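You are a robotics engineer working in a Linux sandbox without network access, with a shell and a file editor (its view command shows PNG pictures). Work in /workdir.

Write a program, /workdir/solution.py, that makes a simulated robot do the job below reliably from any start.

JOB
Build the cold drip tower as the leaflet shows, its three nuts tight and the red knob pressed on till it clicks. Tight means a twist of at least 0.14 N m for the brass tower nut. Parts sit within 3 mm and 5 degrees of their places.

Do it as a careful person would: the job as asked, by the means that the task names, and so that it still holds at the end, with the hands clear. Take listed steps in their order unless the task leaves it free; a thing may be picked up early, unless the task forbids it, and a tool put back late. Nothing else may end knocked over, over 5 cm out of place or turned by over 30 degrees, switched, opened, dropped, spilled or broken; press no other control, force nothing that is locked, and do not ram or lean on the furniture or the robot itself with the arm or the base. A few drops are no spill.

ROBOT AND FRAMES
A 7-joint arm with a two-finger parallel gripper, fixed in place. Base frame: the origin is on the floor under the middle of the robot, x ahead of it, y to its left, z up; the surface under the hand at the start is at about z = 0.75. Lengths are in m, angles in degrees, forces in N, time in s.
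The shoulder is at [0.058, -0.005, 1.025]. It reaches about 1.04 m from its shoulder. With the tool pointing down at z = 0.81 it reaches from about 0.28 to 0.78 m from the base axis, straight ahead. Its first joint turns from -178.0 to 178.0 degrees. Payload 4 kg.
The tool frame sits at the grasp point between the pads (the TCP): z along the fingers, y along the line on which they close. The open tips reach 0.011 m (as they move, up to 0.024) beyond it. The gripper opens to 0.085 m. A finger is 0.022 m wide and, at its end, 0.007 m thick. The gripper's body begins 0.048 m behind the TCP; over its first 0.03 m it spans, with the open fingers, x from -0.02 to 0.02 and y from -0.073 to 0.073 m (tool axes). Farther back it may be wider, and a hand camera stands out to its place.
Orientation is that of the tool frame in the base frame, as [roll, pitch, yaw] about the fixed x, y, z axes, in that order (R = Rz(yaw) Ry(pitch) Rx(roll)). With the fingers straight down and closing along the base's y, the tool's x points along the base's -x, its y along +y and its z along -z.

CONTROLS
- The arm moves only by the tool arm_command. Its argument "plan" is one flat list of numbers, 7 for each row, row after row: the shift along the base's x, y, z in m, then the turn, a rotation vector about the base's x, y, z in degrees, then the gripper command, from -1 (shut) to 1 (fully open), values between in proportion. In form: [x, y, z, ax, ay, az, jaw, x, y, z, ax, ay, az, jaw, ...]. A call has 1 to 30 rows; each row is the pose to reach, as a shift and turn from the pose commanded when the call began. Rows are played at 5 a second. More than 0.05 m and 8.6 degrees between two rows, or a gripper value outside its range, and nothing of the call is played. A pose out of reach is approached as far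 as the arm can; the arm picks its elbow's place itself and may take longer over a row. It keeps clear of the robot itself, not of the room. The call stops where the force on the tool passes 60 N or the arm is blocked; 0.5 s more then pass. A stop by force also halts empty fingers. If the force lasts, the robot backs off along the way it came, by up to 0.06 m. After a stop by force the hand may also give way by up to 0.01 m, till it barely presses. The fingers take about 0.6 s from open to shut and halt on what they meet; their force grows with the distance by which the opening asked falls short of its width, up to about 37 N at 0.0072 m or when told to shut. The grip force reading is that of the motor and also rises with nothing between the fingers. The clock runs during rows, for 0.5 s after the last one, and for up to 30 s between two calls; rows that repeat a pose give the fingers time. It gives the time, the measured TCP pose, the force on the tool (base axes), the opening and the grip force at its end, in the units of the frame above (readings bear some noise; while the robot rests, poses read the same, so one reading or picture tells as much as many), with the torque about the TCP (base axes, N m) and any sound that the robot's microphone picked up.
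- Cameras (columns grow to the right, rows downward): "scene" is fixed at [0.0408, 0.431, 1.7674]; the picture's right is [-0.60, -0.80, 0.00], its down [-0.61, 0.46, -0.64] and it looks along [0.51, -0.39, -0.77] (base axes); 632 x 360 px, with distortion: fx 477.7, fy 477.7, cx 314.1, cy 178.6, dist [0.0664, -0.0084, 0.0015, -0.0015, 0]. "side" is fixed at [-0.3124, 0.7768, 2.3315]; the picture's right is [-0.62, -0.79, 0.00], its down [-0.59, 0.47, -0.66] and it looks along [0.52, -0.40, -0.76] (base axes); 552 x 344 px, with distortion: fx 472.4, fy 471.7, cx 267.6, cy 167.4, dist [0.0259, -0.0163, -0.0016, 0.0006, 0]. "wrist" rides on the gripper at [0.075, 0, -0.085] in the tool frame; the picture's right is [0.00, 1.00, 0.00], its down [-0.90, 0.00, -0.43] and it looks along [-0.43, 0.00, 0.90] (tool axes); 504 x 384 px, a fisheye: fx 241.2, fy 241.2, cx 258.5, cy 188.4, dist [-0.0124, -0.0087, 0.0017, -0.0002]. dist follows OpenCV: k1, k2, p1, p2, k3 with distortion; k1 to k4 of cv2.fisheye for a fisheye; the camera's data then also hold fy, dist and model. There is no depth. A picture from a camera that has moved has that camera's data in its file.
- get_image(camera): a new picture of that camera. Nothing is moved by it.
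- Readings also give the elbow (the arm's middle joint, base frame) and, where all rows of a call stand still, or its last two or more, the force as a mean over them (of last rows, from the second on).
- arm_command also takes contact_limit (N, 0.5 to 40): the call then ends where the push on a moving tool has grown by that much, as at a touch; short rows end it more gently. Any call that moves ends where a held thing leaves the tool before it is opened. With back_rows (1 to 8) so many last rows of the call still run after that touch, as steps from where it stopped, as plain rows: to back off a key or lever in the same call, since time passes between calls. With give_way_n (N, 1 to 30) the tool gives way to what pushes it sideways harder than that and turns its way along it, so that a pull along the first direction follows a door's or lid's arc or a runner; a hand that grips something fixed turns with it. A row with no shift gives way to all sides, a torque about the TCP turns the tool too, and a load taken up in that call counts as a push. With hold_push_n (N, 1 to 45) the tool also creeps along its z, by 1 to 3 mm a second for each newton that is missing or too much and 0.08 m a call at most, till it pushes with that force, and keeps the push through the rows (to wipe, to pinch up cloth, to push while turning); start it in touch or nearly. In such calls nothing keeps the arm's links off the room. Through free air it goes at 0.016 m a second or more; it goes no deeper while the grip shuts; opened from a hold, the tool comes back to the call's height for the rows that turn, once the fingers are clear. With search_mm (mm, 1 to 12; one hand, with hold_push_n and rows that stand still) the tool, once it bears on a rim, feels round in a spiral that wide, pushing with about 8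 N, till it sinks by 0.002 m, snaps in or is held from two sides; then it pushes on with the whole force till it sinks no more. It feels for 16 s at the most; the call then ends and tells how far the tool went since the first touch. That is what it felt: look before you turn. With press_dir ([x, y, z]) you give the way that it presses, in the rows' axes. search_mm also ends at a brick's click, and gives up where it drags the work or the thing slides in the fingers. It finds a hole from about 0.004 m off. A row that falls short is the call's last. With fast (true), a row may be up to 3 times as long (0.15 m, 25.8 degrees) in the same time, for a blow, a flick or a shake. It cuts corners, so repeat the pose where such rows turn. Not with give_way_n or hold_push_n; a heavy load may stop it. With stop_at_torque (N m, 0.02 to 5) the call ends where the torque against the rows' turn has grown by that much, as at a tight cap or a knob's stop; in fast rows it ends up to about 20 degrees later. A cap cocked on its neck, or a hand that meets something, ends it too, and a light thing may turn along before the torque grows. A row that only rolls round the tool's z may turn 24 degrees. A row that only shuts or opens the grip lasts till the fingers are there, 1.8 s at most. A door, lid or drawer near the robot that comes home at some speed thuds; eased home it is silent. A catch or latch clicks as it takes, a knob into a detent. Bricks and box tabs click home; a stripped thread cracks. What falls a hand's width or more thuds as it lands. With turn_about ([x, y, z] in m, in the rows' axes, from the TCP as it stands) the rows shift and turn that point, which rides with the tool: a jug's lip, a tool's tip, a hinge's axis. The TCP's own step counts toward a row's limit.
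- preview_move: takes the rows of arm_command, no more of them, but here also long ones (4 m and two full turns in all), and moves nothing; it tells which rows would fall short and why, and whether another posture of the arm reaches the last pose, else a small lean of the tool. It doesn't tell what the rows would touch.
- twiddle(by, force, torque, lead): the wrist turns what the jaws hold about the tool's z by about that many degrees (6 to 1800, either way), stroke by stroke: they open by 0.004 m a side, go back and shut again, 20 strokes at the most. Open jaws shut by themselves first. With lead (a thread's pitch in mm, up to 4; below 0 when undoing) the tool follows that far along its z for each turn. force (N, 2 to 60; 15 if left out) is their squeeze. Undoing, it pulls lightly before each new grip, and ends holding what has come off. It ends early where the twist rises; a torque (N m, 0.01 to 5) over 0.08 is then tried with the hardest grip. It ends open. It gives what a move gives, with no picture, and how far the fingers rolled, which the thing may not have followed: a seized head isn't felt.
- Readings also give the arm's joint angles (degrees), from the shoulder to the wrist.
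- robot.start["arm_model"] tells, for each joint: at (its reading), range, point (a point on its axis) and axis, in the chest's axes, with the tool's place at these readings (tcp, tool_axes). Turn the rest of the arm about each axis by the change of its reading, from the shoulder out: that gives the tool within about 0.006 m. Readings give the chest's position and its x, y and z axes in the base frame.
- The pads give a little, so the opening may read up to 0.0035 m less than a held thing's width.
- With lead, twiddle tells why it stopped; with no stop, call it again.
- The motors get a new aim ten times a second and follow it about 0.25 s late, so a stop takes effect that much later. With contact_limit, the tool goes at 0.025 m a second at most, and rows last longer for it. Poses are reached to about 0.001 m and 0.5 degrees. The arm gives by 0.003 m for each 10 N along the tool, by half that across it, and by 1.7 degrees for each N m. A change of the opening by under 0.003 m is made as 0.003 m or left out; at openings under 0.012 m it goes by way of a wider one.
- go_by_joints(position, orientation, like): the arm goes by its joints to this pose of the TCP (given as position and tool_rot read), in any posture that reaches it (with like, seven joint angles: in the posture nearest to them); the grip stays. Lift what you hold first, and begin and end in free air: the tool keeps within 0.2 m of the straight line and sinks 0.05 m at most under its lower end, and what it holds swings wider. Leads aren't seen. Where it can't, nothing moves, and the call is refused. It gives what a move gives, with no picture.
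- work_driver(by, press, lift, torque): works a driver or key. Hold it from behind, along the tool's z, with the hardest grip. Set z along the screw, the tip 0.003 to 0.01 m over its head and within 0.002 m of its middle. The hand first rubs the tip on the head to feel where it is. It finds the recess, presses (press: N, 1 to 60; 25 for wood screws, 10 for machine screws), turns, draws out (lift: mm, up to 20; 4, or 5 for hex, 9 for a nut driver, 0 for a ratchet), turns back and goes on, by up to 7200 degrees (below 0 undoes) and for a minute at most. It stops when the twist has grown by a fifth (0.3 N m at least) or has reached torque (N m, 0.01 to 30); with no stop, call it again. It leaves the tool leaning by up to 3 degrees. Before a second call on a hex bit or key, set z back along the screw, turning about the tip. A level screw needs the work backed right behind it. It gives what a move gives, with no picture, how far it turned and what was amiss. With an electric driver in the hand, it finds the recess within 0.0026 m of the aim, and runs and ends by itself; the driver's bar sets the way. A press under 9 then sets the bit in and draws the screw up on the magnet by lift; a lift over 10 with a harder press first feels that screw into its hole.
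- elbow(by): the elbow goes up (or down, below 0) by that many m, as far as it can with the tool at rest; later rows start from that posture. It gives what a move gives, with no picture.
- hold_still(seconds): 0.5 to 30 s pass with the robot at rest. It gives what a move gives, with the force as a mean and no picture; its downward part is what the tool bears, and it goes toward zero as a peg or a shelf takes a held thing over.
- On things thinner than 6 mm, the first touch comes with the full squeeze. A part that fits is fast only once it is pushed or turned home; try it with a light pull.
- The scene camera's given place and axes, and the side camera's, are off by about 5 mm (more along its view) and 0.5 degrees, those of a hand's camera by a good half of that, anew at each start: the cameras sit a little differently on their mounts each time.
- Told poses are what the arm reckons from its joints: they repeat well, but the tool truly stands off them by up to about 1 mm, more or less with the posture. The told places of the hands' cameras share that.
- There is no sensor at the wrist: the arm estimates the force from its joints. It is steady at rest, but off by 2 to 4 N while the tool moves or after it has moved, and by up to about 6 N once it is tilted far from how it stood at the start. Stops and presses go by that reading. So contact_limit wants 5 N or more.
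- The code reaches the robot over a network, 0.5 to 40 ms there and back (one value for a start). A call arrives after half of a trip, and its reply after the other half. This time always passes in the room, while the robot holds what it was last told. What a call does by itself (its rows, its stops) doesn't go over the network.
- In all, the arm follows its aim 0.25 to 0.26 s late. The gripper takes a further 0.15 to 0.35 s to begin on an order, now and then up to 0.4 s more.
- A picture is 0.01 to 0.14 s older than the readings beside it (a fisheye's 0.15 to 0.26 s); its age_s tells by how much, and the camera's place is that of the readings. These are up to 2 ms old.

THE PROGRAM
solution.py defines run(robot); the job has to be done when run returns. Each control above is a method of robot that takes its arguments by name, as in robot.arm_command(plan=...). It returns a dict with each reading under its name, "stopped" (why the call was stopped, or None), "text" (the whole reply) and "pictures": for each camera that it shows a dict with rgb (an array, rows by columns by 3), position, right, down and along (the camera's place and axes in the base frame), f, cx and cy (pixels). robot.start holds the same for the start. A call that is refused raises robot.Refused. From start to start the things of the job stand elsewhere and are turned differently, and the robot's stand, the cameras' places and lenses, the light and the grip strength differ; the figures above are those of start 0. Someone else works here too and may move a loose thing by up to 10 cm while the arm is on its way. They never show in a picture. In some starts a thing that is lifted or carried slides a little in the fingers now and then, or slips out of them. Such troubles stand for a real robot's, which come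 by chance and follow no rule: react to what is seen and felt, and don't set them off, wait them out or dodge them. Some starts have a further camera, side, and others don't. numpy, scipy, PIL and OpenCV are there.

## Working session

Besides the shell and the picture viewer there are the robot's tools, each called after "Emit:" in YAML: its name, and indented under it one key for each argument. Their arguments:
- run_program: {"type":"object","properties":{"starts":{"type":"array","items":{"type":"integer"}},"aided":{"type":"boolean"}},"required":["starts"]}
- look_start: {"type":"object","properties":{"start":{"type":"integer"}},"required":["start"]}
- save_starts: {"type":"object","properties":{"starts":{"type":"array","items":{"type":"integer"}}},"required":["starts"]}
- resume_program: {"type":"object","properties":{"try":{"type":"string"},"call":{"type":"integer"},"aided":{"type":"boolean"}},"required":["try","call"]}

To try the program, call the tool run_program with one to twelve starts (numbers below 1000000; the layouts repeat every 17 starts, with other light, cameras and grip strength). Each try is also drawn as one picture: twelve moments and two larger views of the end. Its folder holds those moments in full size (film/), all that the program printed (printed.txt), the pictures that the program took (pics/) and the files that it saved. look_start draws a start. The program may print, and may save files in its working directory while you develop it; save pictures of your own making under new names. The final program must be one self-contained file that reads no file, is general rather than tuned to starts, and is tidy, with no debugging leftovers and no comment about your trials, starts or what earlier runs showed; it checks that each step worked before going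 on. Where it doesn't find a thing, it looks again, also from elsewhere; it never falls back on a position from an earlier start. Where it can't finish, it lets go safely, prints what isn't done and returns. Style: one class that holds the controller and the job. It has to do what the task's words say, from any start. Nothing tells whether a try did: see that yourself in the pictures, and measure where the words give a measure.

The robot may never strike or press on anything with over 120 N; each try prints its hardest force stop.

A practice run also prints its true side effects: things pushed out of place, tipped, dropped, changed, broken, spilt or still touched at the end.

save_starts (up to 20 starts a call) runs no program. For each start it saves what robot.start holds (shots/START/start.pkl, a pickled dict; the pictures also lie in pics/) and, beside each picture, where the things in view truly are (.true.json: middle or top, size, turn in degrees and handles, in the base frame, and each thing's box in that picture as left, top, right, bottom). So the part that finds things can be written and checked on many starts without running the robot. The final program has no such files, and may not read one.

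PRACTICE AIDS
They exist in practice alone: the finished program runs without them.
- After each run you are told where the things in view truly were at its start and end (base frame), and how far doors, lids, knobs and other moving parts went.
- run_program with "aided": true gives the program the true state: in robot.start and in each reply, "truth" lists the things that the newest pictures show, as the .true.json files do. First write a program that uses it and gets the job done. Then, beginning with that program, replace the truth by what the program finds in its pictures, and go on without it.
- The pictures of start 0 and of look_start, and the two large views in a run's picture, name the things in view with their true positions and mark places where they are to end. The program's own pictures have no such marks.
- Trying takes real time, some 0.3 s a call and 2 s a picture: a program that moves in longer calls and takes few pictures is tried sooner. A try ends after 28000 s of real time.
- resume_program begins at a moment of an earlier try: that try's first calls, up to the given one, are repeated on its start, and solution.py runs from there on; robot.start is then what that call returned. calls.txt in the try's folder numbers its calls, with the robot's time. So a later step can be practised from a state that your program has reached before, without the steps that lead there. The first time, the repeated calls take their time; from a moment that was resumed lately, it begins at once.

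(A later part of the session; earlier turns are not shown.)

```bash
cd /workdir && grep -n -B12 "could not follow" runs/051_start64/dev.txt | cut -c1-270; echo; for s in 102 64 67 58; do echo == $s; awk '/SWING/{if(n>1)print buf; buf=$0; n=0; next} /by joints/{n++; buf=buf"\n"$0} END{if(n>1)print buf}' runs/051_start$s/dev.txt | cut -c1-150 | head -22; done
```

```text
73- 450       down to [ 0.4 -0.1  1. ]
74- 450    sink True off [ 0.4 -0.1  1. ] F [ 0.8 -0.5 -1.7]
75- 463       SWING [-44.   3. -26.  -1.   1.  21.  -7.]
76- 467       by joints True [-44.   3. -26.  -1.   1.  21.  -7.] miss [-1. -0. -0.  0.  2.  1. -2.] q6 -22 z 1.310
77- 470       SWING [ -76.   13.  -44.   -1.  102.   65. -109.]
78- 472       by joints True [-19.   3. -11.  -0.  26.  16. -27.] miss [ 2. -1.  1. -0.  1. -1. -0.] q6 -17 z 1.345
79- 474       by joints True [-21.   4. -12.  -0.  25.  18. -27.] miss [ 3. -0.  1. -0. -8. -2.  8.] q6 -1 z 1.394
80- 476       by joints True [-21.   4. -12.  -0.  33.  18. -35.] miss [ 1. -0.  0.  0.  0. -1. -0.] q6 15 z 1.346
81- 478       by joints True [-20.   3. -11.  -0.  25.  17. -27.] miss [ 0. -0. -0.  0. -0. -1.  0.] q6 31 z 1.231
82- 479       > out of reach, approached as far as the arm can: row 1 (row 1: the arm would meet the robot's body; short by 0.028 m and 6.0 degrees) tcp [ 506.7 -131.  1230.8] F [ 1.2 -1.9 -2. ] w26.3
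83- 479       SWING [ 30.  22.   2. -17.  36.  46. -20.]
84- 479       by joints False [ 30.  22.   2. -17.  36.  46. -20.] miss [-30. -22.  -2.  17. -36. -46.  20.] q6 78 z 1.231
85: 479 MISHAP the arm could not follow its way
86- 481 SURVEY from #58
87- 483       > out of reach, approached as far as the arm can: row 1 (row 1: the arm would meet the robot's body; short by 0.018 m and 2.0 degrees) tcp [ 503.8 -137.6 1228.1] F [ 0.8 -1.2 -2.5] w85.0
88- 483       SWING [-42.   1.   0.   3.  18.   6. -10.]
89- 483       by joints False [-42.   1.   0.   3.  18.   6. -10.] miss [ 42.  -1.  -0.  -3. -18.  -6.  10.] q6 38 z 1.228
90: 483 MISHAP in survey the arm could not follow its way
91- 485 SURVEY from #58
92- 487       > out of reach, approached as far as the arm can: row 1 (row 1: the arm would meet the robot's body; short by 0.026 m and 3.0 degrees) tcp [ 503.7 -137.8 1228.4] F [ 0.8 -1.3 -2.3] w85.0
93- 487       SWING [-34.   3.   1.   1.  18.   9. -10.]
94- 487       by joints False [-34.   3.   1.   1.  18.   9. -10.] miss [ 34.  -3.  -1.  -1. -18.  -9.  10.] q6 41 z 1.228
95: 487 MISHAP in survey the arm could not follow its way

== 102
 155       SWING [-79.  22. -39.  -1.  84.  68. -94.]
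 157       by joints True [-20.   6. -10.  -0.  21.  17. -23.] miss [-0.  0.  0. -0. -0.  0.  0.] q6 -25 z 1.355
 159       by joints True [-20.   5. -10.  -0.  21.  17. -24.] miss [-0.  0.  0.  0.  4.  0. -4.] q6 -8 z 1.403
 160       by joints True [-20.   5. -10.  -0.  17.  17. -20.] miss [-2.  0. -1. -0. -2.  0.  2.] q6 9 z 1.350
 160       by joints False [-18.   5.  -9.  -0.  23.  17. -25.] miss [ 18.  -5.   9.   0. -23. -17.  25.] q6 26 z 1.350
 162       by joints True [ 21.  -6.  11.   0. -19. -17.  22.] miss [-0.  0.  0. -0.  1.  1. -0.] q6 -8 z 1.403
 164       by joints True [ 20.  -6.   9.   0. -22. -18.  24.] miss [-0.  0.  0. -0.  0.  0. -0.] q6 -25 z 1.355
 166       by joints True [ 20.  -6.  10.   0. -21. -17.  24.] miss [ 1. -0.  0. -0.  1. -1. -1.] q6 -42 z 1.230
 169       SWING [-127.   50.  -89.   -2.  137.  153. -142.]
 172       by joints True [-32.  13. -22.  -0.  34.  38. -36.] miss [-0.  0.  0.  0. -0.  0.  0.] q6 -44 z 1.386
 175       by joints True [-31.  12. -22.  -0.  35.  38. -36.] miss [-1.  0. -0.  0.  3.  0. -3.] q6 -6 z 1.561
 178       by joints True [-31.  12. -22.  -0.  31.  38. -32.] miss [ 8. -0.  8.  0.  0. -0. -0.] q6 32 z 1.335
 180       by joints True [-39.  13. -30.  -1.  34.  38. -36.] miss [ 0. -0.  1.  0. -0. -0.  0.] q6 70 z 1.074
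== 64
 470       SWING [ -76.   13.  -44.   -1.  102.   65. -109.]
 472       by joints True [-19.   3. -11.  -0.  26.  16. -27.] miss [ 2. -1.  1. -0.  1. -1. -0.] q6 -17 z 1.345
 474       by joints True [-21.   4. -12.  -0.  25.  18. -27.] miss [ 3. -0.  1. -0. -8. -2.  8.] q6 -1 z 1.394
 476       by joints True [-21.   4. -12.  -0.  33.  18. -35.] miss [ 1. -0.  0.  0.  0. -1. -0.] q6 15 z 1.346
 478       by joints True [-20.   3. -11.  -0.  25.  17. -27.] miss [ 0. -0. -0.  0. -0. -1.  0.] q6 31 z 1.231
== 67
== 58
```

```bash
cd /workdir && grep -n -A200 "MISHAP stopped in row 10" runs/051_start64/dev.txt | grep -v "SWING\|by joints\|confirm base\|mount" | cut -c1-240 | head -60
```

```text
335:1214 MISHAP stopped in row 10: the held thing left the tool; the commanded pose is now the measured one
336-1217 SURVEY from #167
341-1278    FALLEN ('lid', array([ 649., -243., 1105.])) from #181
342-1278    LOOKFOR ['lid'] [771.8 -70.5] from #181
343-1319       readings lid 0s | 0.59 t0 h0 [765. -67. 758.] | 0.86 t180 h-0 [768. -70. 758.]
344-1319    FALLEN found lid merit 0.86 yaw -0 [768.3 -70.1 758. ] tilt 180.0 
345-1319       changed [742. -54.] [ 744. -478.] [ 720. -434.] [784. -26.] [ 252. -544.]
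347-1319    NOTE restage lid tilt 180
348-1319 PICK lid [768.3 -70.1] lean -48 gap 12.0 [10. 57. -2. 80. 74. 44. 62.] real 1980 call 950
349-1336    #183 confirm lid 1 agree 0.64 moved [-1.3  0.8] 0.0 
350-1339       > the forearm leant on something, up to 44 N | hardest press of base, trunk or arm so far: 44 N tcp [769.6 -63.5 795.3] F [ 1.  -0.2 -1.1] w79.2
351-1340       > the forearm leant on something, up to 44 N | hardest press of base, trunk or arm so far: 44 N tcp [769.3 -63.5 794.9] F [ 1.1  0.2 -1.2] w79.2
352-1340    #184 confirm lid 1 agree 0.72 moved [ 0.2 -0.2] 0.0 
353-1341       > the forearm leant on something, up to 67 N | hardest press of base, trunk or arm so far: 66 N | stopped in row 1: the arm was blocked (forearm on something outside) tcp [769.8 -61.9 793.3] F [ 2.2  0.2 -2.3] w79.2
354-1342       > the forearm leant on something, up to 15 N | hardest press of base, trunk or arm so far: 66 N tcp [770.6 -61.5 793.6] F [ 1.5 -0.6 -1.2] w79.2
355-1344       > the forearm leant on something, up to 18 N | hardest press of base, trunk or arm so far: 66 N tcp [771.3 -60.4 793.2] F [2.1 0.6 0. ] w0.0
356-1344 MISHAP the fingers did not close on the lid
357-1345       > the forearm leant on something, up to 16 N | hardest press of base, trunk or arm so far: 66 N tcp [771.3 -60.4 793.2] F [ 1.9  0.6 -0.2] w0.0
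358-1347       > the forearm leant on something, up to 16 N | hardest press of base, trunk or arm so far: 66 N tcp [771.1 -60.8 792.9] F [ 1.4  1.1 -0.4] w7.9
359-1347       > the forearm leant on something, up to 15 N | hardest press of base, trunk or arm so far: 66 N tcp [768.8 -62.  799.5] F [ 2.4 -0.3 -0.9] w7.9
360-1347 SURVEY from #185
361-1349       > hardest press of base, trunk or arm so far: 66 N tcp [768.9 -62.3 799.8] F [ 2.6 -0.2 -1. ] w85.0
362-1352       > the forearm leant on something, up to 5 N | hardest press of base, trunk or arm so far: 66 N tcp [ 466.2 -394.7  922. ] F [ 0.9  1.8 -0.5] w85.0
364-1355       > hardest press of base, trunk or arm so far: 66 N tcp [ 466.2 -395.2  921.6] F [ 1.2  1.8 -0.7] w85.0
366-1358       > hardest press of base, trunk or arm so far: 66 N tcp [ 178.3 -418.5 1004.9] F [1.1 2.3 0.1] w85.0
367-1361       > hardest press of base, trunk or arm so far: 66 N tcp [  39.8 -369.7 1080.3] F [ 1.2  1.7 -0.4] w85.0
368-1362       > hardest press of base, trunk or arm so far: 66 N tcp [  40.1 -370.  1080.2] F [ 1.4  1.6 -0.4] w85.0
369-1364       > hardest press of base, trunk or arm so far: 66 N tcp [ 228.1 -329.4 1080. ] F [ 0.6  0.1 -0.8] w85.0
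370-1365       > hardest press of base, trunk or arm so far: 66 N tcp [ 228.1 -329.4 1080. ] F [ 0.5  0.  -1.1] w85.0
371-1367       > hardest press of base, trunk or arm so far: 66 N tcp [ 370.8 -201.3 1080. ] F [ 0.6 -0.5  0.8] w85.0
372-1368       > hardest press of base, trunk or arm so far: 66 N tcp [ 370.6 -201.6 1080. ] F [ 0.5 -0.6  0.7] w85.0
373-1370       > hardest press of base, trunk or arm so far: 66 N tcp [ 429.1  -19.9 1080.1] F [ 1.6  0.4 -1.2] w85.0
375-1374       > hardest press of base, trunk or arm so far: 66 N tcp [ 429.   -19.6 1080.1] F [ 1.4  0.3 -1.4] w85.0
377-1375       > hardest press of base, trunk or arm so far: 66 N tcp [ 428.9  -19.7 1080.3] F [ 1.8  0.  -1.5] w85.0
378-1377       > hardest press of base, trunk or arm so far: 66 N tcp [ 390.2  168.7 1079.6] F [ 1.4 -0.4 -0.8] w85.0
379-1378       > hardest press of base, trunk or arm so far: 66 N tcp [ 389.8  168.2 1079.4] F [ 0.7 -1.2  0.7] w85.0
380-1380       > hardest press of base, trunk or arm so far: 66 N tcp [ 260.9  310.6 1080.3] F [ 0.9 -0.3  0.6] w85.0
381-1381       > hardest press of base, trunk or arm so far: 66 N tcp [ 261.4  310.3 1080.1] F [ 0.7 -0.5  0.7] w85.0
382-1383       > hardest press of base, trunk or arm so far: 66 N tcp [  79.7  369.6 1080.3] F [ 0.9 -0.7  1.2] w85.0
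383-1384       > hardest press of base, trunk or arm so far: 66 N tcp [  79.5  369.5 1080.3] F [ 1.5 -1.1  1. ] w85.0
386-1392       > hardest press of base, trunk or arm so far: 66 N tcp [ 220.9  483.9 1079.8] F [1.9 0.5 0.1] w85.0
387-1394       > hardest press of base, trunk or arm so far: 66 N tcp [ 220.5  483.7 1080.1] F [2.2 0.4 0.1] w85.0
388-1395       > hardest press of base, trunk or arm so far: 66 N tcp [ 375.8  400.1 1080. ] F [ 2.1 -0.9  0.1] w85.0
389-1396       > hardest press of base, trunk or arm so far: 66 N tcp [ 375.9  400.  1080. ] F [ 0.7 -0.6  0.1] w85.0
390-1398       > hardest press of base, trunk or arm so far: 66 N tcp [ 494.2  266.8 1079.7] F [ 0.9 -0.1  0.5] w85.0
391-1399       > hardest press of base, trunk or arm so far: 66 N tcp [ 494.   267.6 1080. ] F [0.6 0.1 0.6] w85.0
392-1401       > hardest press of base, trunk or arm so far: 66 N tcp [ 558.7  102.7 1080.5] F [ 1.  -1.4 -0.7] w85.0
393-1402       > hardest press of base, trunk or arm so far: 66 N tcp [ 558.6  103.2 1080.1] F [ 0.9 -1.5 -0.8] w85.0
394-1404       > hardest press of base, trunk or arm so far: 66 N tcp [ 564.5  -74.4 1079.1] F [0.7 0.  0.5] w85.0
395-1406       > hardest press of base, trunk or arm so far: 66 N tcp [ 564.7  -74.  1079.3] F [0.9 0.3 0.3] w85.0
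396-1408       > hardest press of base, trunk or arm so far: 66 N tcp [ 509.4 -242.2 1080.9] F [ 0.8  0.4 -0.3] w85.0
397-1409       > hardest press of base, trunk or arm so far: 66 N tcp [ 509.6 -241.8 1080.7] F [1.2 0.5 0.2] w85.0
398-1410       > hardest press of base, trunk or arm so far: 66 N tcp [ 398.5 -381.5 1079.6] F [ 2.2  0.5 -0.3] w85.0
399-1412       > hardest press of base, trunk or arm so far: 66 N tcp [ 398.4 -381.  1079.9] F [ 1.8  1.1 -0.7] w85.0
400-1412    FALLEN ('lid', array([768., -70., 766.])) from #199
401-1412    LOOKFOR ['lid'] [768.1 -70.3] from #199
402-1424       > hardest press of base, trunk or arm so far: 66 N tcp [ 615.3 -135.7  987.4] F [ 1.5  0.  -1.1] w85.0
403-1427       > hardest press of base, trunk or arm so far: 66 N tcp [672.9  44.9 835.1] F [ 1.4  0.2 -0.6] w85.0
404-1428       > hardest press of base, trunk or arm so far: 66 N tcp [672.7  44.9 835.5] F [ 1.5  0.2 -0.9] w85.0
405-1442       > hardest press of base, trunk or arm so far: 66 N tcp [ 721.5  -59.9 1079.6] F [ 1.7 -1.4 -1.4] w85.0
```

```bash
cd /workdir && ls && wc -l src/*.py && cat build.sh && cat src/20_arm.py
```

```text
__pycache__
build.sh
dev
exp
mk.sh
old
pics
runs
shots
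solution.py
src
start0
tmp
   111 src/00_head.py
   150 src/05_picture.py
   211 src/10_parts.py
   266 src/20_arm.py
   270 src/30_eye.py
   123 src/35_survey.py
   148 src/36_fallen.py
   137 src/40_plan.py
   414 src/50_job.py
  1830 total
#!/bin/sh
# ./build.sh -> final program; ./build.sh dev -> with logging subclass
cd /workdir && cat src/*.py > solution.py && [ -n "$1" ] && cat dev/devtail.py >> solution.py
python3 -c "import ast;ast.parse(open('/workdir/solution.py').read())" && wc -l /workdir/solution.py

class TowerBuilder:
    """The controller of arm and camera, and the job."""

    def __init__(self, robot):
        self.robot = robot
        self.now = robot.start
        self.jaw = 1.0
        self.things, self.decoys, self.overviews, self.before = [], [], [], []
        self.base = self.rack = self.rods = self.held = self.upset = self.grip = self.traced = self.line = None
        self.surveys, self.drags, self.sounds = 0, 0, ""
        self.mishaps, self.faults = (RuntimeError, ValueError, robot.Refused), []
        self.bare = self.top = self.first = None
        self.room = np.float32(ARM_ROOM - span(MAP))
        self.mount = np.zeros(6)
        model, chest = self.now["arm_model"], np.array(self.now["chest axes"]).T
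        self.zero = np.radians(model["at"])
        self.limits = np.radians(model["range"])
        self.pivots = np.array(model["point"]) @ chest.T + self.now["chest position"]
        self.axes = unit(np.array(model["axis"]) @ chest.T)
        self.tool_at_zero = chest @ model["tcp"] + self.now["chest position"], chest @ np.array(model["tool_axes"]).T
        self.shoulder = at_height(self.pivots[0], self.pivots[1][2])

    # ------------------------------------------------------------------ readings and plain moves

    @property
    def p(self):
        return np.array(self.now["position"])

    @property
    def R(self):
        return Rotation.from_euler("xyz", self.now["tool_rot"], degrees=True).as_matrix()

    @property
    def q(self):
        return np.radians(self.now["joint angles"])

    @property
    def width(self):
        return float(np.clip(self.now["opening"], 0, FULL_WIDTH))

    @property
    def force(self):
        return np.array(self.now["ft_force"])

    def take(self, reply):
        """Notes the readings of a reply; what is held moves with the tool."""
        self.now = reply
        self.sounds += str(reply.get("heard", ""))
        if self.held:
            self.held.R = self.R @ self.grip.R.T
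            self.held.p = self.p - self.held.R @ self.grip.p

    def play(self, rows, **options):
        """Runs rows of shift and turn with the present grip; tells whether they all ran."""
        plan = [float(v) for row in rows for v in (*row, self.jaw)]
        self.take(self.robot.arm_command(plan=plan, **options))
        why = self.now["stopped"] or ""
        if "passed its limit" in why or "left the tool" in why:
            raise RuntimeError(why)
        return not why and "out of reach" not in self.now["text"]

    def shift(self, by, twist=(0, 0, 0), step=0.03, **options):
        """Moves the tool in a straight line; tells whether it got there."""
        whole = np.concatenate([by, twist])
        count = int(max(1, np.ceil(np.linalg.norm(by) / step), np.ceil(np.linalg.norm(twist) / 6)))
        for done in range(0, count, 30):
            if not self.play([whole * (i + 1) / count for i in range(min(30, count - done))], **options):
                return False
        return True

    def move(self, p, R=None, **options):
        return self.shift(p - self.p, np.zeros(3) if R is None else turn_between(self.R, R), **options)

    def set_jaws(self, width):
        self.jaw = float(np.clip(2 * width / FULL_WIDTH - 1, -1, 1))
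        self.play([np.zeros(6)] * 2)

    def rest(self):
        self.take(self.robot.hold_still(seconds=0.5))

    # ------------------------------------------------------------------ kinematics and clearance

    def forward(self, q):
        """TCP, tool axes, joint points and joint axes for a stack of postures."""
        R, t = np.tile(np.eye(3), (len(q), 1, 1)), np.zeros((len(q), 3))
        points, axes = [], []
        for pivot, axis, angle in zip(self.pivots, self.axes, (q - self.zero).T):
            points.append(R @ pivot + t)
            axes.append(R @ axis)
            cross = np.cross(np.eye(3), axis)
            sin, cos = np.sin(angle)[:, None, None], np.cos(angle)[:, None, None]
            R = R @ (np.eye(3) + sin * cross + (1 - cos) * (cross @ cross))
            t = points[-1] - R @ pivot
        return R @ self.tool_at_zero[0] + t, R @ self.tool_at_zero[1], np.stack(points, 1), np.stack(axes, 1)

    def elbow_up(self, p, R):
        """Rough postures for a stack of poses, with the arm in one upright plane."""
        upper, fore = np.linalg.norm(self.pivots[[3, 5]] - self.pivots[[1, 3]], axis=1)
        wrist = p - HAND_LENGTH * R[:, :, 2] - self.shoulder
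        far = np.clip(np.linalg.norm(wrist, axis=1), 0.2, upper + fore - 0.002)
        q = np.zeros((len(p), 7))
        q[:, 0] = np.arctan2(wrist[:, 1], wrist[:, 0])
        q[:, 1] = np.arctan2(span(wrist), wrist[:, 2])
        q[:, 1] -= np.arccos((upper ** 2 + far ** 2 - fore ** 2) / (2 * upper * far))
        q[:, 3] = np.arccos((far ** 2 - upper ** 2 - fore ** 2) / (2 * upper * fore))
        rest = Rotation.from_euler("ZY", np.c_[q[:, 0], q[:, 1] + q[:, 3]]).inv().as_matrix() @ (R * [-1, -1, 1])
        q[:, 4] = -np.arctan(rest[:, 1, 2] / (rest[:, 0, 2] + 1e-9))
        q[:, 5] = np.arctan2(rest[:, 0, 2] * np.cos(q[:, 4]) - rest[:, 1, 2] * np.sin(q[:, 4]), rest[:, 2, 2])
        rest = Rotation.from_euler("ZY", np.c_[-q[:, 4], q[:, 5]]).inv().as_matrix() @ rest
        q[:, 6] = -np.arctan2(rest[:, 1, 0], rest[:, 0, 0])
        flipped = wrap(q * [1, 1, 1, 1, 1, -1, 1] + [0, 0, 0, 0, np.pi, 0, np.pi], 2 * np.pi)
        nearer = np.linalg.norm(flipped - self.q, axis=1) < np.linalg.norm(q - self.q, axis=1)
        fits = np.all(np.abs(flipped[:, [4, 6]]) < np.radians([135, 155]), 1)
        return np.where((fits & (nearer | (np.abs(q[:, 6]) > np.radians(165))))[:, None], flipped, q)

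    @staticmethod
    def jacobian(tcp, points, axes):
        return np.concatenate([np.cross(axes, tcp[:, None] - points), 0.3 * axes], 2)

    def agility(self, q):
        """How far a stack of postures is from those in which the tool cannot go every way."""
        tcp, _, points, axes = self.forward(q)
        return np.linalg.svd(self.jacobian(tcp, points, axes), compute_uv=False)[:, -1]

    def inverse(self, p, R, q=None):
        """Postures for a stack of poses, followed up from q if given, and which of them are usable."""
        q = self.elbow_up(p, R) if q is None else q
        for _ in range(8):
            tcp, axes_now, points, axes = self.forward(q)
            error = np.hstack([p - tcp, 0.3 * np.radians(turn_between(axes_now, R))])
            J = self.jacobian(tcp, points, axes)
            step = (J @ np.linalg.solve(np.swapaxes(J, 1, 2) @ J + 1e-4 * np.eye(6), error[..., None]))[..., 0]
            q = q + step * np.minimum(1, 0.3 / (np.abs(step).max(1, keepdims=True) + 1e-9))
        spare = np.degrees(np.minimum(q - self.limits[:, 0], self.limits[:, 1] - q))
        usable = (np.linalg.norm(error, axis=1) < 0.5 * MM) & np.all(spare > [5, 5, 5, 4, 6, 3, 6], 1)
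        return q, usable & (q[:, 3] > np.radians(14)) & (span(points[:, 5] - self.shoulder) > 0.2)

    def columns(self, skip=()):
        """Everything that stands about, as upright cylinders (x, y, radius, top)."""
        standing = [thing for thing in self.things if not any(thing is other for other in (*skip, self.held))]
        return np.vstack([np.zeros((0, 4))] + [columns_of(thing) for thing in standing])

    def clearance(self, q, spheres, columns, landing=False):
        """Least distance from spheres in the tool frame, and from the forearm, to the surroundings.

        For the end of a way straight down (landing), what stays wholly under the hand does not count."""
        tcp, R, joints, _ = self.forward(q)
        forearm = joints[:, [3]] + np.linspace(0, 1, 8)[:, None] * (joints[:, [5]] - joints[:, [3]])
        centres = np.float32(np.concatenate([tcp[:, None] + spheres[:, :3] @ np.swapaxes(R, 1, 2), forearm], 1))
        radii = np.float32(np.concatenate([spheres[:, 3], np.full(8, 0.055)]))
        lowest = (centres[..., 2] - radii).min(1)
        gap = np.where(landing & (lowest > TABLE + LEAST_GAP), 1, lowest - TABLE)
        gap = np.minimum(gap, (lookup(self.room, cell_of(centres)) - radii).min(1))
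        for x, y, radius, top in np.float32(columns):
            near = (lowest < top + (0.5 * MM if landing else 0.05)) & (span(tcp - (x, y, 0)) < 0.45)
            out = np.hypot(centres[near, :, 0] - x, centres[near, :, 1] - y) - radius
            over = centres[near, :, 2] - top
            apart = np.where((out > 0) & (over > 0), np.hypot(out, over), np.maximum(out, over))
            gap[near] = np.minimum(gap[near], (apart - radii).min(1))
        return gap

    def load_shape(self):
        """The hand as it is, with what it holds."""
        spheres = hand_shape(self.width)
        if self.held:
            load = spheres_of(self.held.kind)
            load[:, :3] = (load[:, :3] - self.grip.p) @ self.grip.R
            spheres = np.vstack([spheres, load])
        return spheres

    def climb(self, q, height, sidestep=np.zeros(3)):
        """Postures that lead from q straight up to this height, drawn in only as far as the reach asks."""
        p, R = (v[0] for v in self.forward(q[None])[:2])
        route = [q]
        for z in np.linspace(p[2], height, int(np.ceil((height - p[2]) / 0.04)) + 1)[1:] if height > p[2] else ():
            wrist = at_height(p, z) + sidestep * min((z - p[2]) / 0.1, 1) - HAND_LENGTH * R[:, 2] - self.shoulder
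            distance = np.clip(span(wrist), 0.23, np.sqrt(max(0.725 ** 2 - wrist[2] ** 2, 0.08)))
            goal = self.shoulder + at_height(wrist * distance / span(wrist), wrist[2]) + HAND_LENGTH * R[:, 2]
            route.append(self.within_limits(self.inverse(goal[None], R[None], route[-1][None])[0][0]))
        return route

    def within_limits(self, q):
        return np.clip(q, self.limits[:, 0] + 0.03, self.limits[:, 1] - 0.03)

    @staticmethod
    def filled_in(route, pitch):
        legs = [np.linspace(a, b, int(np.abs(b - a).max() / pitch) + 2)[1:] for a, b in zip(route, route[1:])]
        return np.vstack([route[0], *legs])

    def route_margin(self, route, spheres, columns):
        """By how much a route of postures keeps more distance than is wanted, at its worst place."""
        path = self.filled_in(route, 0.04)
        gap, tcp = self.clearance(path, spheres, columns), self.forward(path)[0]
        from_ends = [min(0.6 * gap[end], gap[end] - MM) + 0.04 * np.abs(path - path[end]).max(1) for end in (0, -1)]
        wanted = np.minimum(0.025, np.minimum(*from_ends))
        agility = self.agility(path)
        stiff = agility.min() - min(LEAST_AGILITY, *agility[[0, -1]]) * 0.7
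        return min((gap - wanted).min(), span(tcp - self.shoulder).min() - 0.2, 0.3 * stiff)

    def routes(self, goal):
        """Routes to a posture, the plainest first: over the top, then also with sidesteps or the arm drawn in."""
        chance = np.random.default_rng(0)
        for attempt, (first, second) in itertools.product(range(16), ROUTE_HEIGHTS):
            sidesteps = chance.normal(0, 0.07, (2, 3)) * [1, 1, 0] * (attempt % 4 > 1)
            up, down = self.climb(self.q, first, sidesteps[0]), self.climb(goal, second, sidesteps[1])
            drawn_in = (up[-1] + down[-1]) / 2 + chance.normal([0, -0.2, 0, 0.4, 0, 0, 0], [0.4, 0.3, 0, 0.3, 0, 0, 0])
            yield up + [self.within_limits(drawn_in)] * (attempt % 2) + down[::-1]

    def travel(self, goal):
        """Goes to a posture, over or round whatever stands in the way."""
        spheres, columns, best = self.load_shape(), self.columns(), (-1, None)
        for route in self.routes(goal):
            best = max(best, (self.route_margin(route, spheres, columns), route), key=lambda entry: entry[0])
            if best[0] >= 0:
                break
        if best[0] < -0.012:
            raise RuntimeError("there is no free way for the arm")
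        self.follow(best[1], spheres, columns)

    def follow(self, route, spheres, columns):
        """Takes the tool along a route; where the arm has room, its elbow is brought back to the route too."""
        path = self.filled_in(route, 0.01)
        tcp, R = self.forward(path)[:2]
        pace = np.maximum(np.linalg.norm(np.diff(tcp, axis=0), axis=1) / 0.035,
                          np.linalg.norm(turn_between(R[:-1], R[1:]), axis=1) / 6)
        rows = np.append(np.flatnonzero(np.diff(np.cumsum(pace) // 1)), len(path) - 1)
        for part in np.array_split(rows, len(rows) // 18 + 1):
            self.play(np.hstack([tcp[part] - self.p, turn_between(self.R, R[part])]))
            if self.now["stopped"]:
                raise RuntimeError("the arm was stopped on its way: %s" % self.now["stopped"])
            wanted = path[part[-1]]
            elbows = self.forward(np.array([self.q, wanted]))[2][:, 3]
            off, askew = np.linalg.norm([self.p - tcp[part[-1]], turn_between(self.R, R[part[-1]])], axis=1)
            astray = off > 0.01 or askew > 4
            if astray or np.linalg.norm(elbows[0] - elbows[1]) > 0.09:
                way = np.linspace(self.q, wanted, 13)
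                if not (self.clearance(way, spheres, columns).min() > 0.02 and self.swing_along(way)) and astray:
                    raise RuntimeError("the arm could not follow its way")

    def swing_along(self, way):
        """Goes by the joints along evenly spaced postures, or else stays; tells which.

        Where the tool would dip or swing wide it goes in stages, lest the arm pick a detour of its own."""
        tcp = self.forward(way)[0]
        dip = tcp[[0, -1], 2].min() - tcp[:, 2].min()
        bulge = np.linalg.norm(tcp - np.linspace(tcp[0], tcp[-1], len(way)), axis=1).max()
        stages = np.linspace(way[0], way[-1], 5 if dip > 0.035 or bulge > 0.16 else 2)
        for done, q in enumerate(stages[1:]):
            if not self.go_by_joints(q):
                if not all(map(self.go_by_joints, stages[:done][::-1])):
                    raise RuntimeError("the arm could not change its posture")
                return False
        return True

    def go_by_joints(self, q):
        tcp, R = (v[0] for v in self.forward(q[None])[:2])
        try:
            self.take(self.robot.go_by_joints(
                position=tcp.tolist(), orientation=Rotation.from_matrix(R).as_euler("xyz", degrees=True).tolist(),
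                like=np.degrees(q).tolist()))
        except self.robot.Refused:
            return False
        if self.now["stopped"]:
            raise RuntimeError("the arm was stopped on its way: %s" % self.now["stopped"])
        return True
```

```bash
cd /workdir && grep -n "meet the robot\|could not follow\|leant" runs/051_start64/dev.txt | cut -c1-220 | head -20; n=$(grep -n "meet the robot" runs/051_start64/dev.txt | head -1 | cut -d: -f1); sed -n "$((n-14)),$((n+32))p" runs/051_start64/dev.txt | cut -c1-260
```

```text
82: 479       > out of reach, approached as far as the arm can: row 1 (row 1: the arm would meet the robot's body; short by 0.028 m and 6.0 degrees) tcp [ 506.7 -131.  1230.8] F [ 1.2 -1.9 -2. ] w26.3
85: 479 MISHAP the arm could not follow its way
87: 483       > out of reach, approached as far as the arm can: row 1 (row 1: the arm would meet the robot's body; short by 0.018 m and 2.0 degrees) tcp [ 503.8 -137.6 1228.1] F [ 0.8 -1.2 -2.5] w85.0
90: 483 MISHAP in survey the arm could not follow its way
92: 487       > out of reach, approached as far as the arm can: row 1 (row 1: the arm would meet the robot's body; short by 0.026 m and 3.0 degrees) tcp [ 503.7 -137.8 1228.4] F [ 0.8 -1.3 -2.3] w85.0
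95: 487 MISHAP in survey the arm could not follow its way
97: 490       > out of reach, approached as far as the arm can: row 1 (row 1: the arm would meet the robot's body; short by 0.029 m and 3.0 degrees) tcp [ 503.7 -137.8 1228.4] F [ 0.8 -1.2 -2.3] w85.0
350:1339       > the forearm leant on something, up to 44 N | hardest press of base, trunk or arm so far: 44 N tcp [769.6 -63.5 795.3] F [ 1.  -0.2 -1.1] w79.2
351:1340       > the forearm leant on something, up to 44 N | hardest press of base, trunk or arm so far: 44 N tcp [769.3 -63.5 794.9] F [ 1.1  0.2 -1.2] w79.2
353:1341       > the forearm leant on something, up to 67 N | hardest press of base, trunk or arm so far: 66 N | stopped in row 1: the arm was blocked (forearm on something outside) tcp [769.8 -61.9 793.3] F [ 2.2  0.2 -
354:1342       > the forearm leant on something, up to 15 N | hardest press of base, trunk or arm so far: 66 N tcp [770.6 -61.5 793.6] F [ 1.5 -0.6 -1.2] w79.2
355:1344       > the forearm leant on something, up to 18 N | hardest press of base, trunk or arm so far: 66 N tcp [771.3 -60.4 793.2] F [2.1 0.6 0. ] w0.0
357:1345       > the forearm leant on something, up to 16 N | hardest press of base, trunk or arm so far: 66 N tcp [771.3 -60.4 793.2] F [ 1.9  0.6 -0.2] w0.0
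358:1347       > the forearm leant on something, up to 16 N | hardest press of base, trunk or arm so far: 66 N tcp [771.1 -60.8 792.9] F [ 1.4  1.1 -0.4] w7.9
359:1347       > the forearm leant on something, up to 15 N | hardest press of base, trunk or arm so far: 66 N tcp [768.8 -62.  799.5] F [ 2.4 -0.3 -0.9] w7.9
362:1352       > the forearm leant on something, up to 5 N | hardest press of base, trunk or arm so far: 66 N tcp [ 466.2 -394.7  922. ] F [ 0.9  1.8 -0.5] w85.0
 429       #56 lifted agree 0.72 TRUE-EST [1.1 0.2 0.5] tilt 0
 436    #57 sight agree 0.61 base agree 0.60 moved [-0.  -0.1] off base [0. 0.] TRUE-EST [ 0.7 -0.9  0. ] tilt 0 yaw 0.3
 436       in hand agree 0.79>0.79 moved [ 0. -0. -0.] turn(tool) [ 0.  0. -0.] w16.6 TRUE-EST [ 0.6 -0.5  0.2] tilt 0
 437       down to [ -0.1   0.6 244.2]
 444       down to [ -0.   -0.2 132. ]
 450       down to [ 0.4 -0.1  1. ]
 450    sink True off [ 0.4 -0.1  1. ] F [ 0.8 -0.5 -1.7]
 463       SWING [-44.   3. -26.  -1.   1.  21.  -7.]
 467       by joints True [-44.   3. -26.  -1.   1.  21.  -7.] miss [-1. -0. -0.  0.  2.  1. -2.] q6 -22 z 1.310
 470       SWING [ -76.   13.  -44.   -1.  102.   65. -109.]
 472       by joints True [-19.   3. -11.  -0.  26.  16. -27.] miss [ 2. -1.  1. -0.  1. -1. -0.] q6 -17 z 1.345
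 474       by joints True [-21.   4. -12.  -0.  25.  18. -27.] miss [ 3. -0.  1. -0. -8. -2.  8.] q6 -1 z 1.394
 476       by joints True [-21.   4. -12.  -0.  33.  18. -35.] miss [ 1. -0.  0.  0.  0. -1. -0.] q6 15 z 1.346
 478       by joints True [-20.   3. -11.  -0.  25.  17. -27.] miss [ 0. -0. -0.  0. -0. -1.  0.] q6 31 z 1.231
 479       > out of reach, approached as far as the arm can: row 1 (row 1: the arm would meet the robot's body; short by 0.028 m and 6.0 degrees) tcp [ 506.7 -131.  1230.8] F [ 1.2 -1.9 -2. ] w26.3
 479       SWING [ 30.  22.   2. -17.  36.  46. -20.]
 479       by joints False [ 30.  22.   2. -17.  36.  46. -20.] miss [-30. -22.  -2.  17. -36. -46.  20.] q6 78 z 1.231
 479 MISHAP the arm could not follow its way
 481 SURVEY from #58
 483       > out of reach, approached as far as the arm can: row 1 (row 1: the arm would meet the robot's body; short by 0.018 m and 2.0 degrees) tcp [ 503.8 -137.6 1228.1] F [ 0.8 -1.2 -2.5] w85.0
 483       SWING [-42.   1.   0.   3.  18.   6. -10.]
 483       by joints False [-42.   1.   0.   3.  18.   6. -10.] miss [ 42.  -1.  -0.  -3. -18.  -6.  10.] q6 38 z 1.228
 483 MISHAP in survey the arm could not follow its way
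 485 SURVEY from #58
 487       > out of reach, approached as far as the arm can: row 1 (row 1: the arm would meet the robot's body; short by 0.026 m and 3.0 degrees) tcp [ 503.7 -137.8 1228.4] F [ 0.8 -1.3 -2.3] w85.0
 487       SWING [-34.   3.   1.   1.  18.   9. -10.]
 487       by joints False [-34.   3.   1.   1.  18.   9. -10.] miss [ 34.  -3.  -1.  -1. -18.  -9.  10.] q6 41 z 1.228
 487 MISHAP in survey the arm could not follow its way
 488 SURVEY from #58
 490       > out of reach, approached as far as the arm can: row 1 (row 1: the arm would meet the robot's body; short by 0.029 m and 3.0 degrees) tcp [ 503.7 -137.8 1228.4] F [ 0.8 -1.2 -2.3] w85.0
 490       SWING [-44.   6.   1.  -3.  18.  15. -10.]
 493       by joints True [-44.   6.   1.  -3.  18.  15. -10.] miss [ 0. -0. -0.  0.  0. -0. -0.] q6 47 z 1.141
 516    #64 confirm base 5 agree 0.68 moved [0.7 0.4] -0.1 TRUE-EST [ 0.  -1.3  0. ] tilt 0 yaw 0.4
 516    #64 confirm base 5 agree 0.68 moved [ 0.1 -0. ] -0.1 TRUE-EST [-0.  -1.4  0. ] tilt 0 yaw 0.4
 541    FALLEN None from #71
 541       changed [ 262. -554.] [436. 230.] [454.  72.] [482. 178.] [386. 240.]
 541    mount [-1.8 -0.5 -5.3 -1.5  2.5  1.6] base 0.427 pill 0.69 pill 0.68 pill 0.65 pill 0.65 need 0.47 shel 0.89 shel 0.82 dish 0.95 lid 0.81 ambe 0.73 blue 0.49 nut 0.76 nut 0.74 knob 0.68 nut 0.63 filt 0.61
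 541 PICK pillar [473.7 279.8] lean 58 gap 12.0 [ 62.  32.   2. 135. -63. -51.  13.] real 633 call 353
 581    #71 confirm pillar 1 agree 0.70 moved [-0.2 -0.6] -0.0 TRUE-EST [ 0.5 -0.2  0. ] tilt 0
 585    #72 confirm pillar 1 agree 0.71 moved [ 0.2 -0.5] -0.0 TRUE-EST [0.4 0.3 0. ] tilt 0
 590       gripped TRUE-EST [0.1 0.  0. ] tilt 0 traced 44 grip-plan [-0.5  0.2 -0.1]
 591       #74 lifted agree 0.77 TRUE-EST [ 0.5  0.5 -0.1] tilt 0
 596    #75 sight agree 0.42 base agree 0.46 moved [-0.2  0. ] off base [0. 0.] TRUE-EST [ 0.3 -1.4  0. ] tilt 0 yaw 0.4
 596       in hand agree 0.68>0.67 moved [-0.1  0.1 -0.1] turn(tool) [-0. -0.  0.] w17.6 TRUE-EST [ 0.8 -0.3  0.6] tilt 0
 598       down to [ -0.2  -0.3 243.4]
 604       down to [  0.1  -0.8 129.5]
 611       > stopped in row 30: TOUCH foot [432.6 -32.3 766.1] F [ 2.4  2.1 -2.1] w17.6
```

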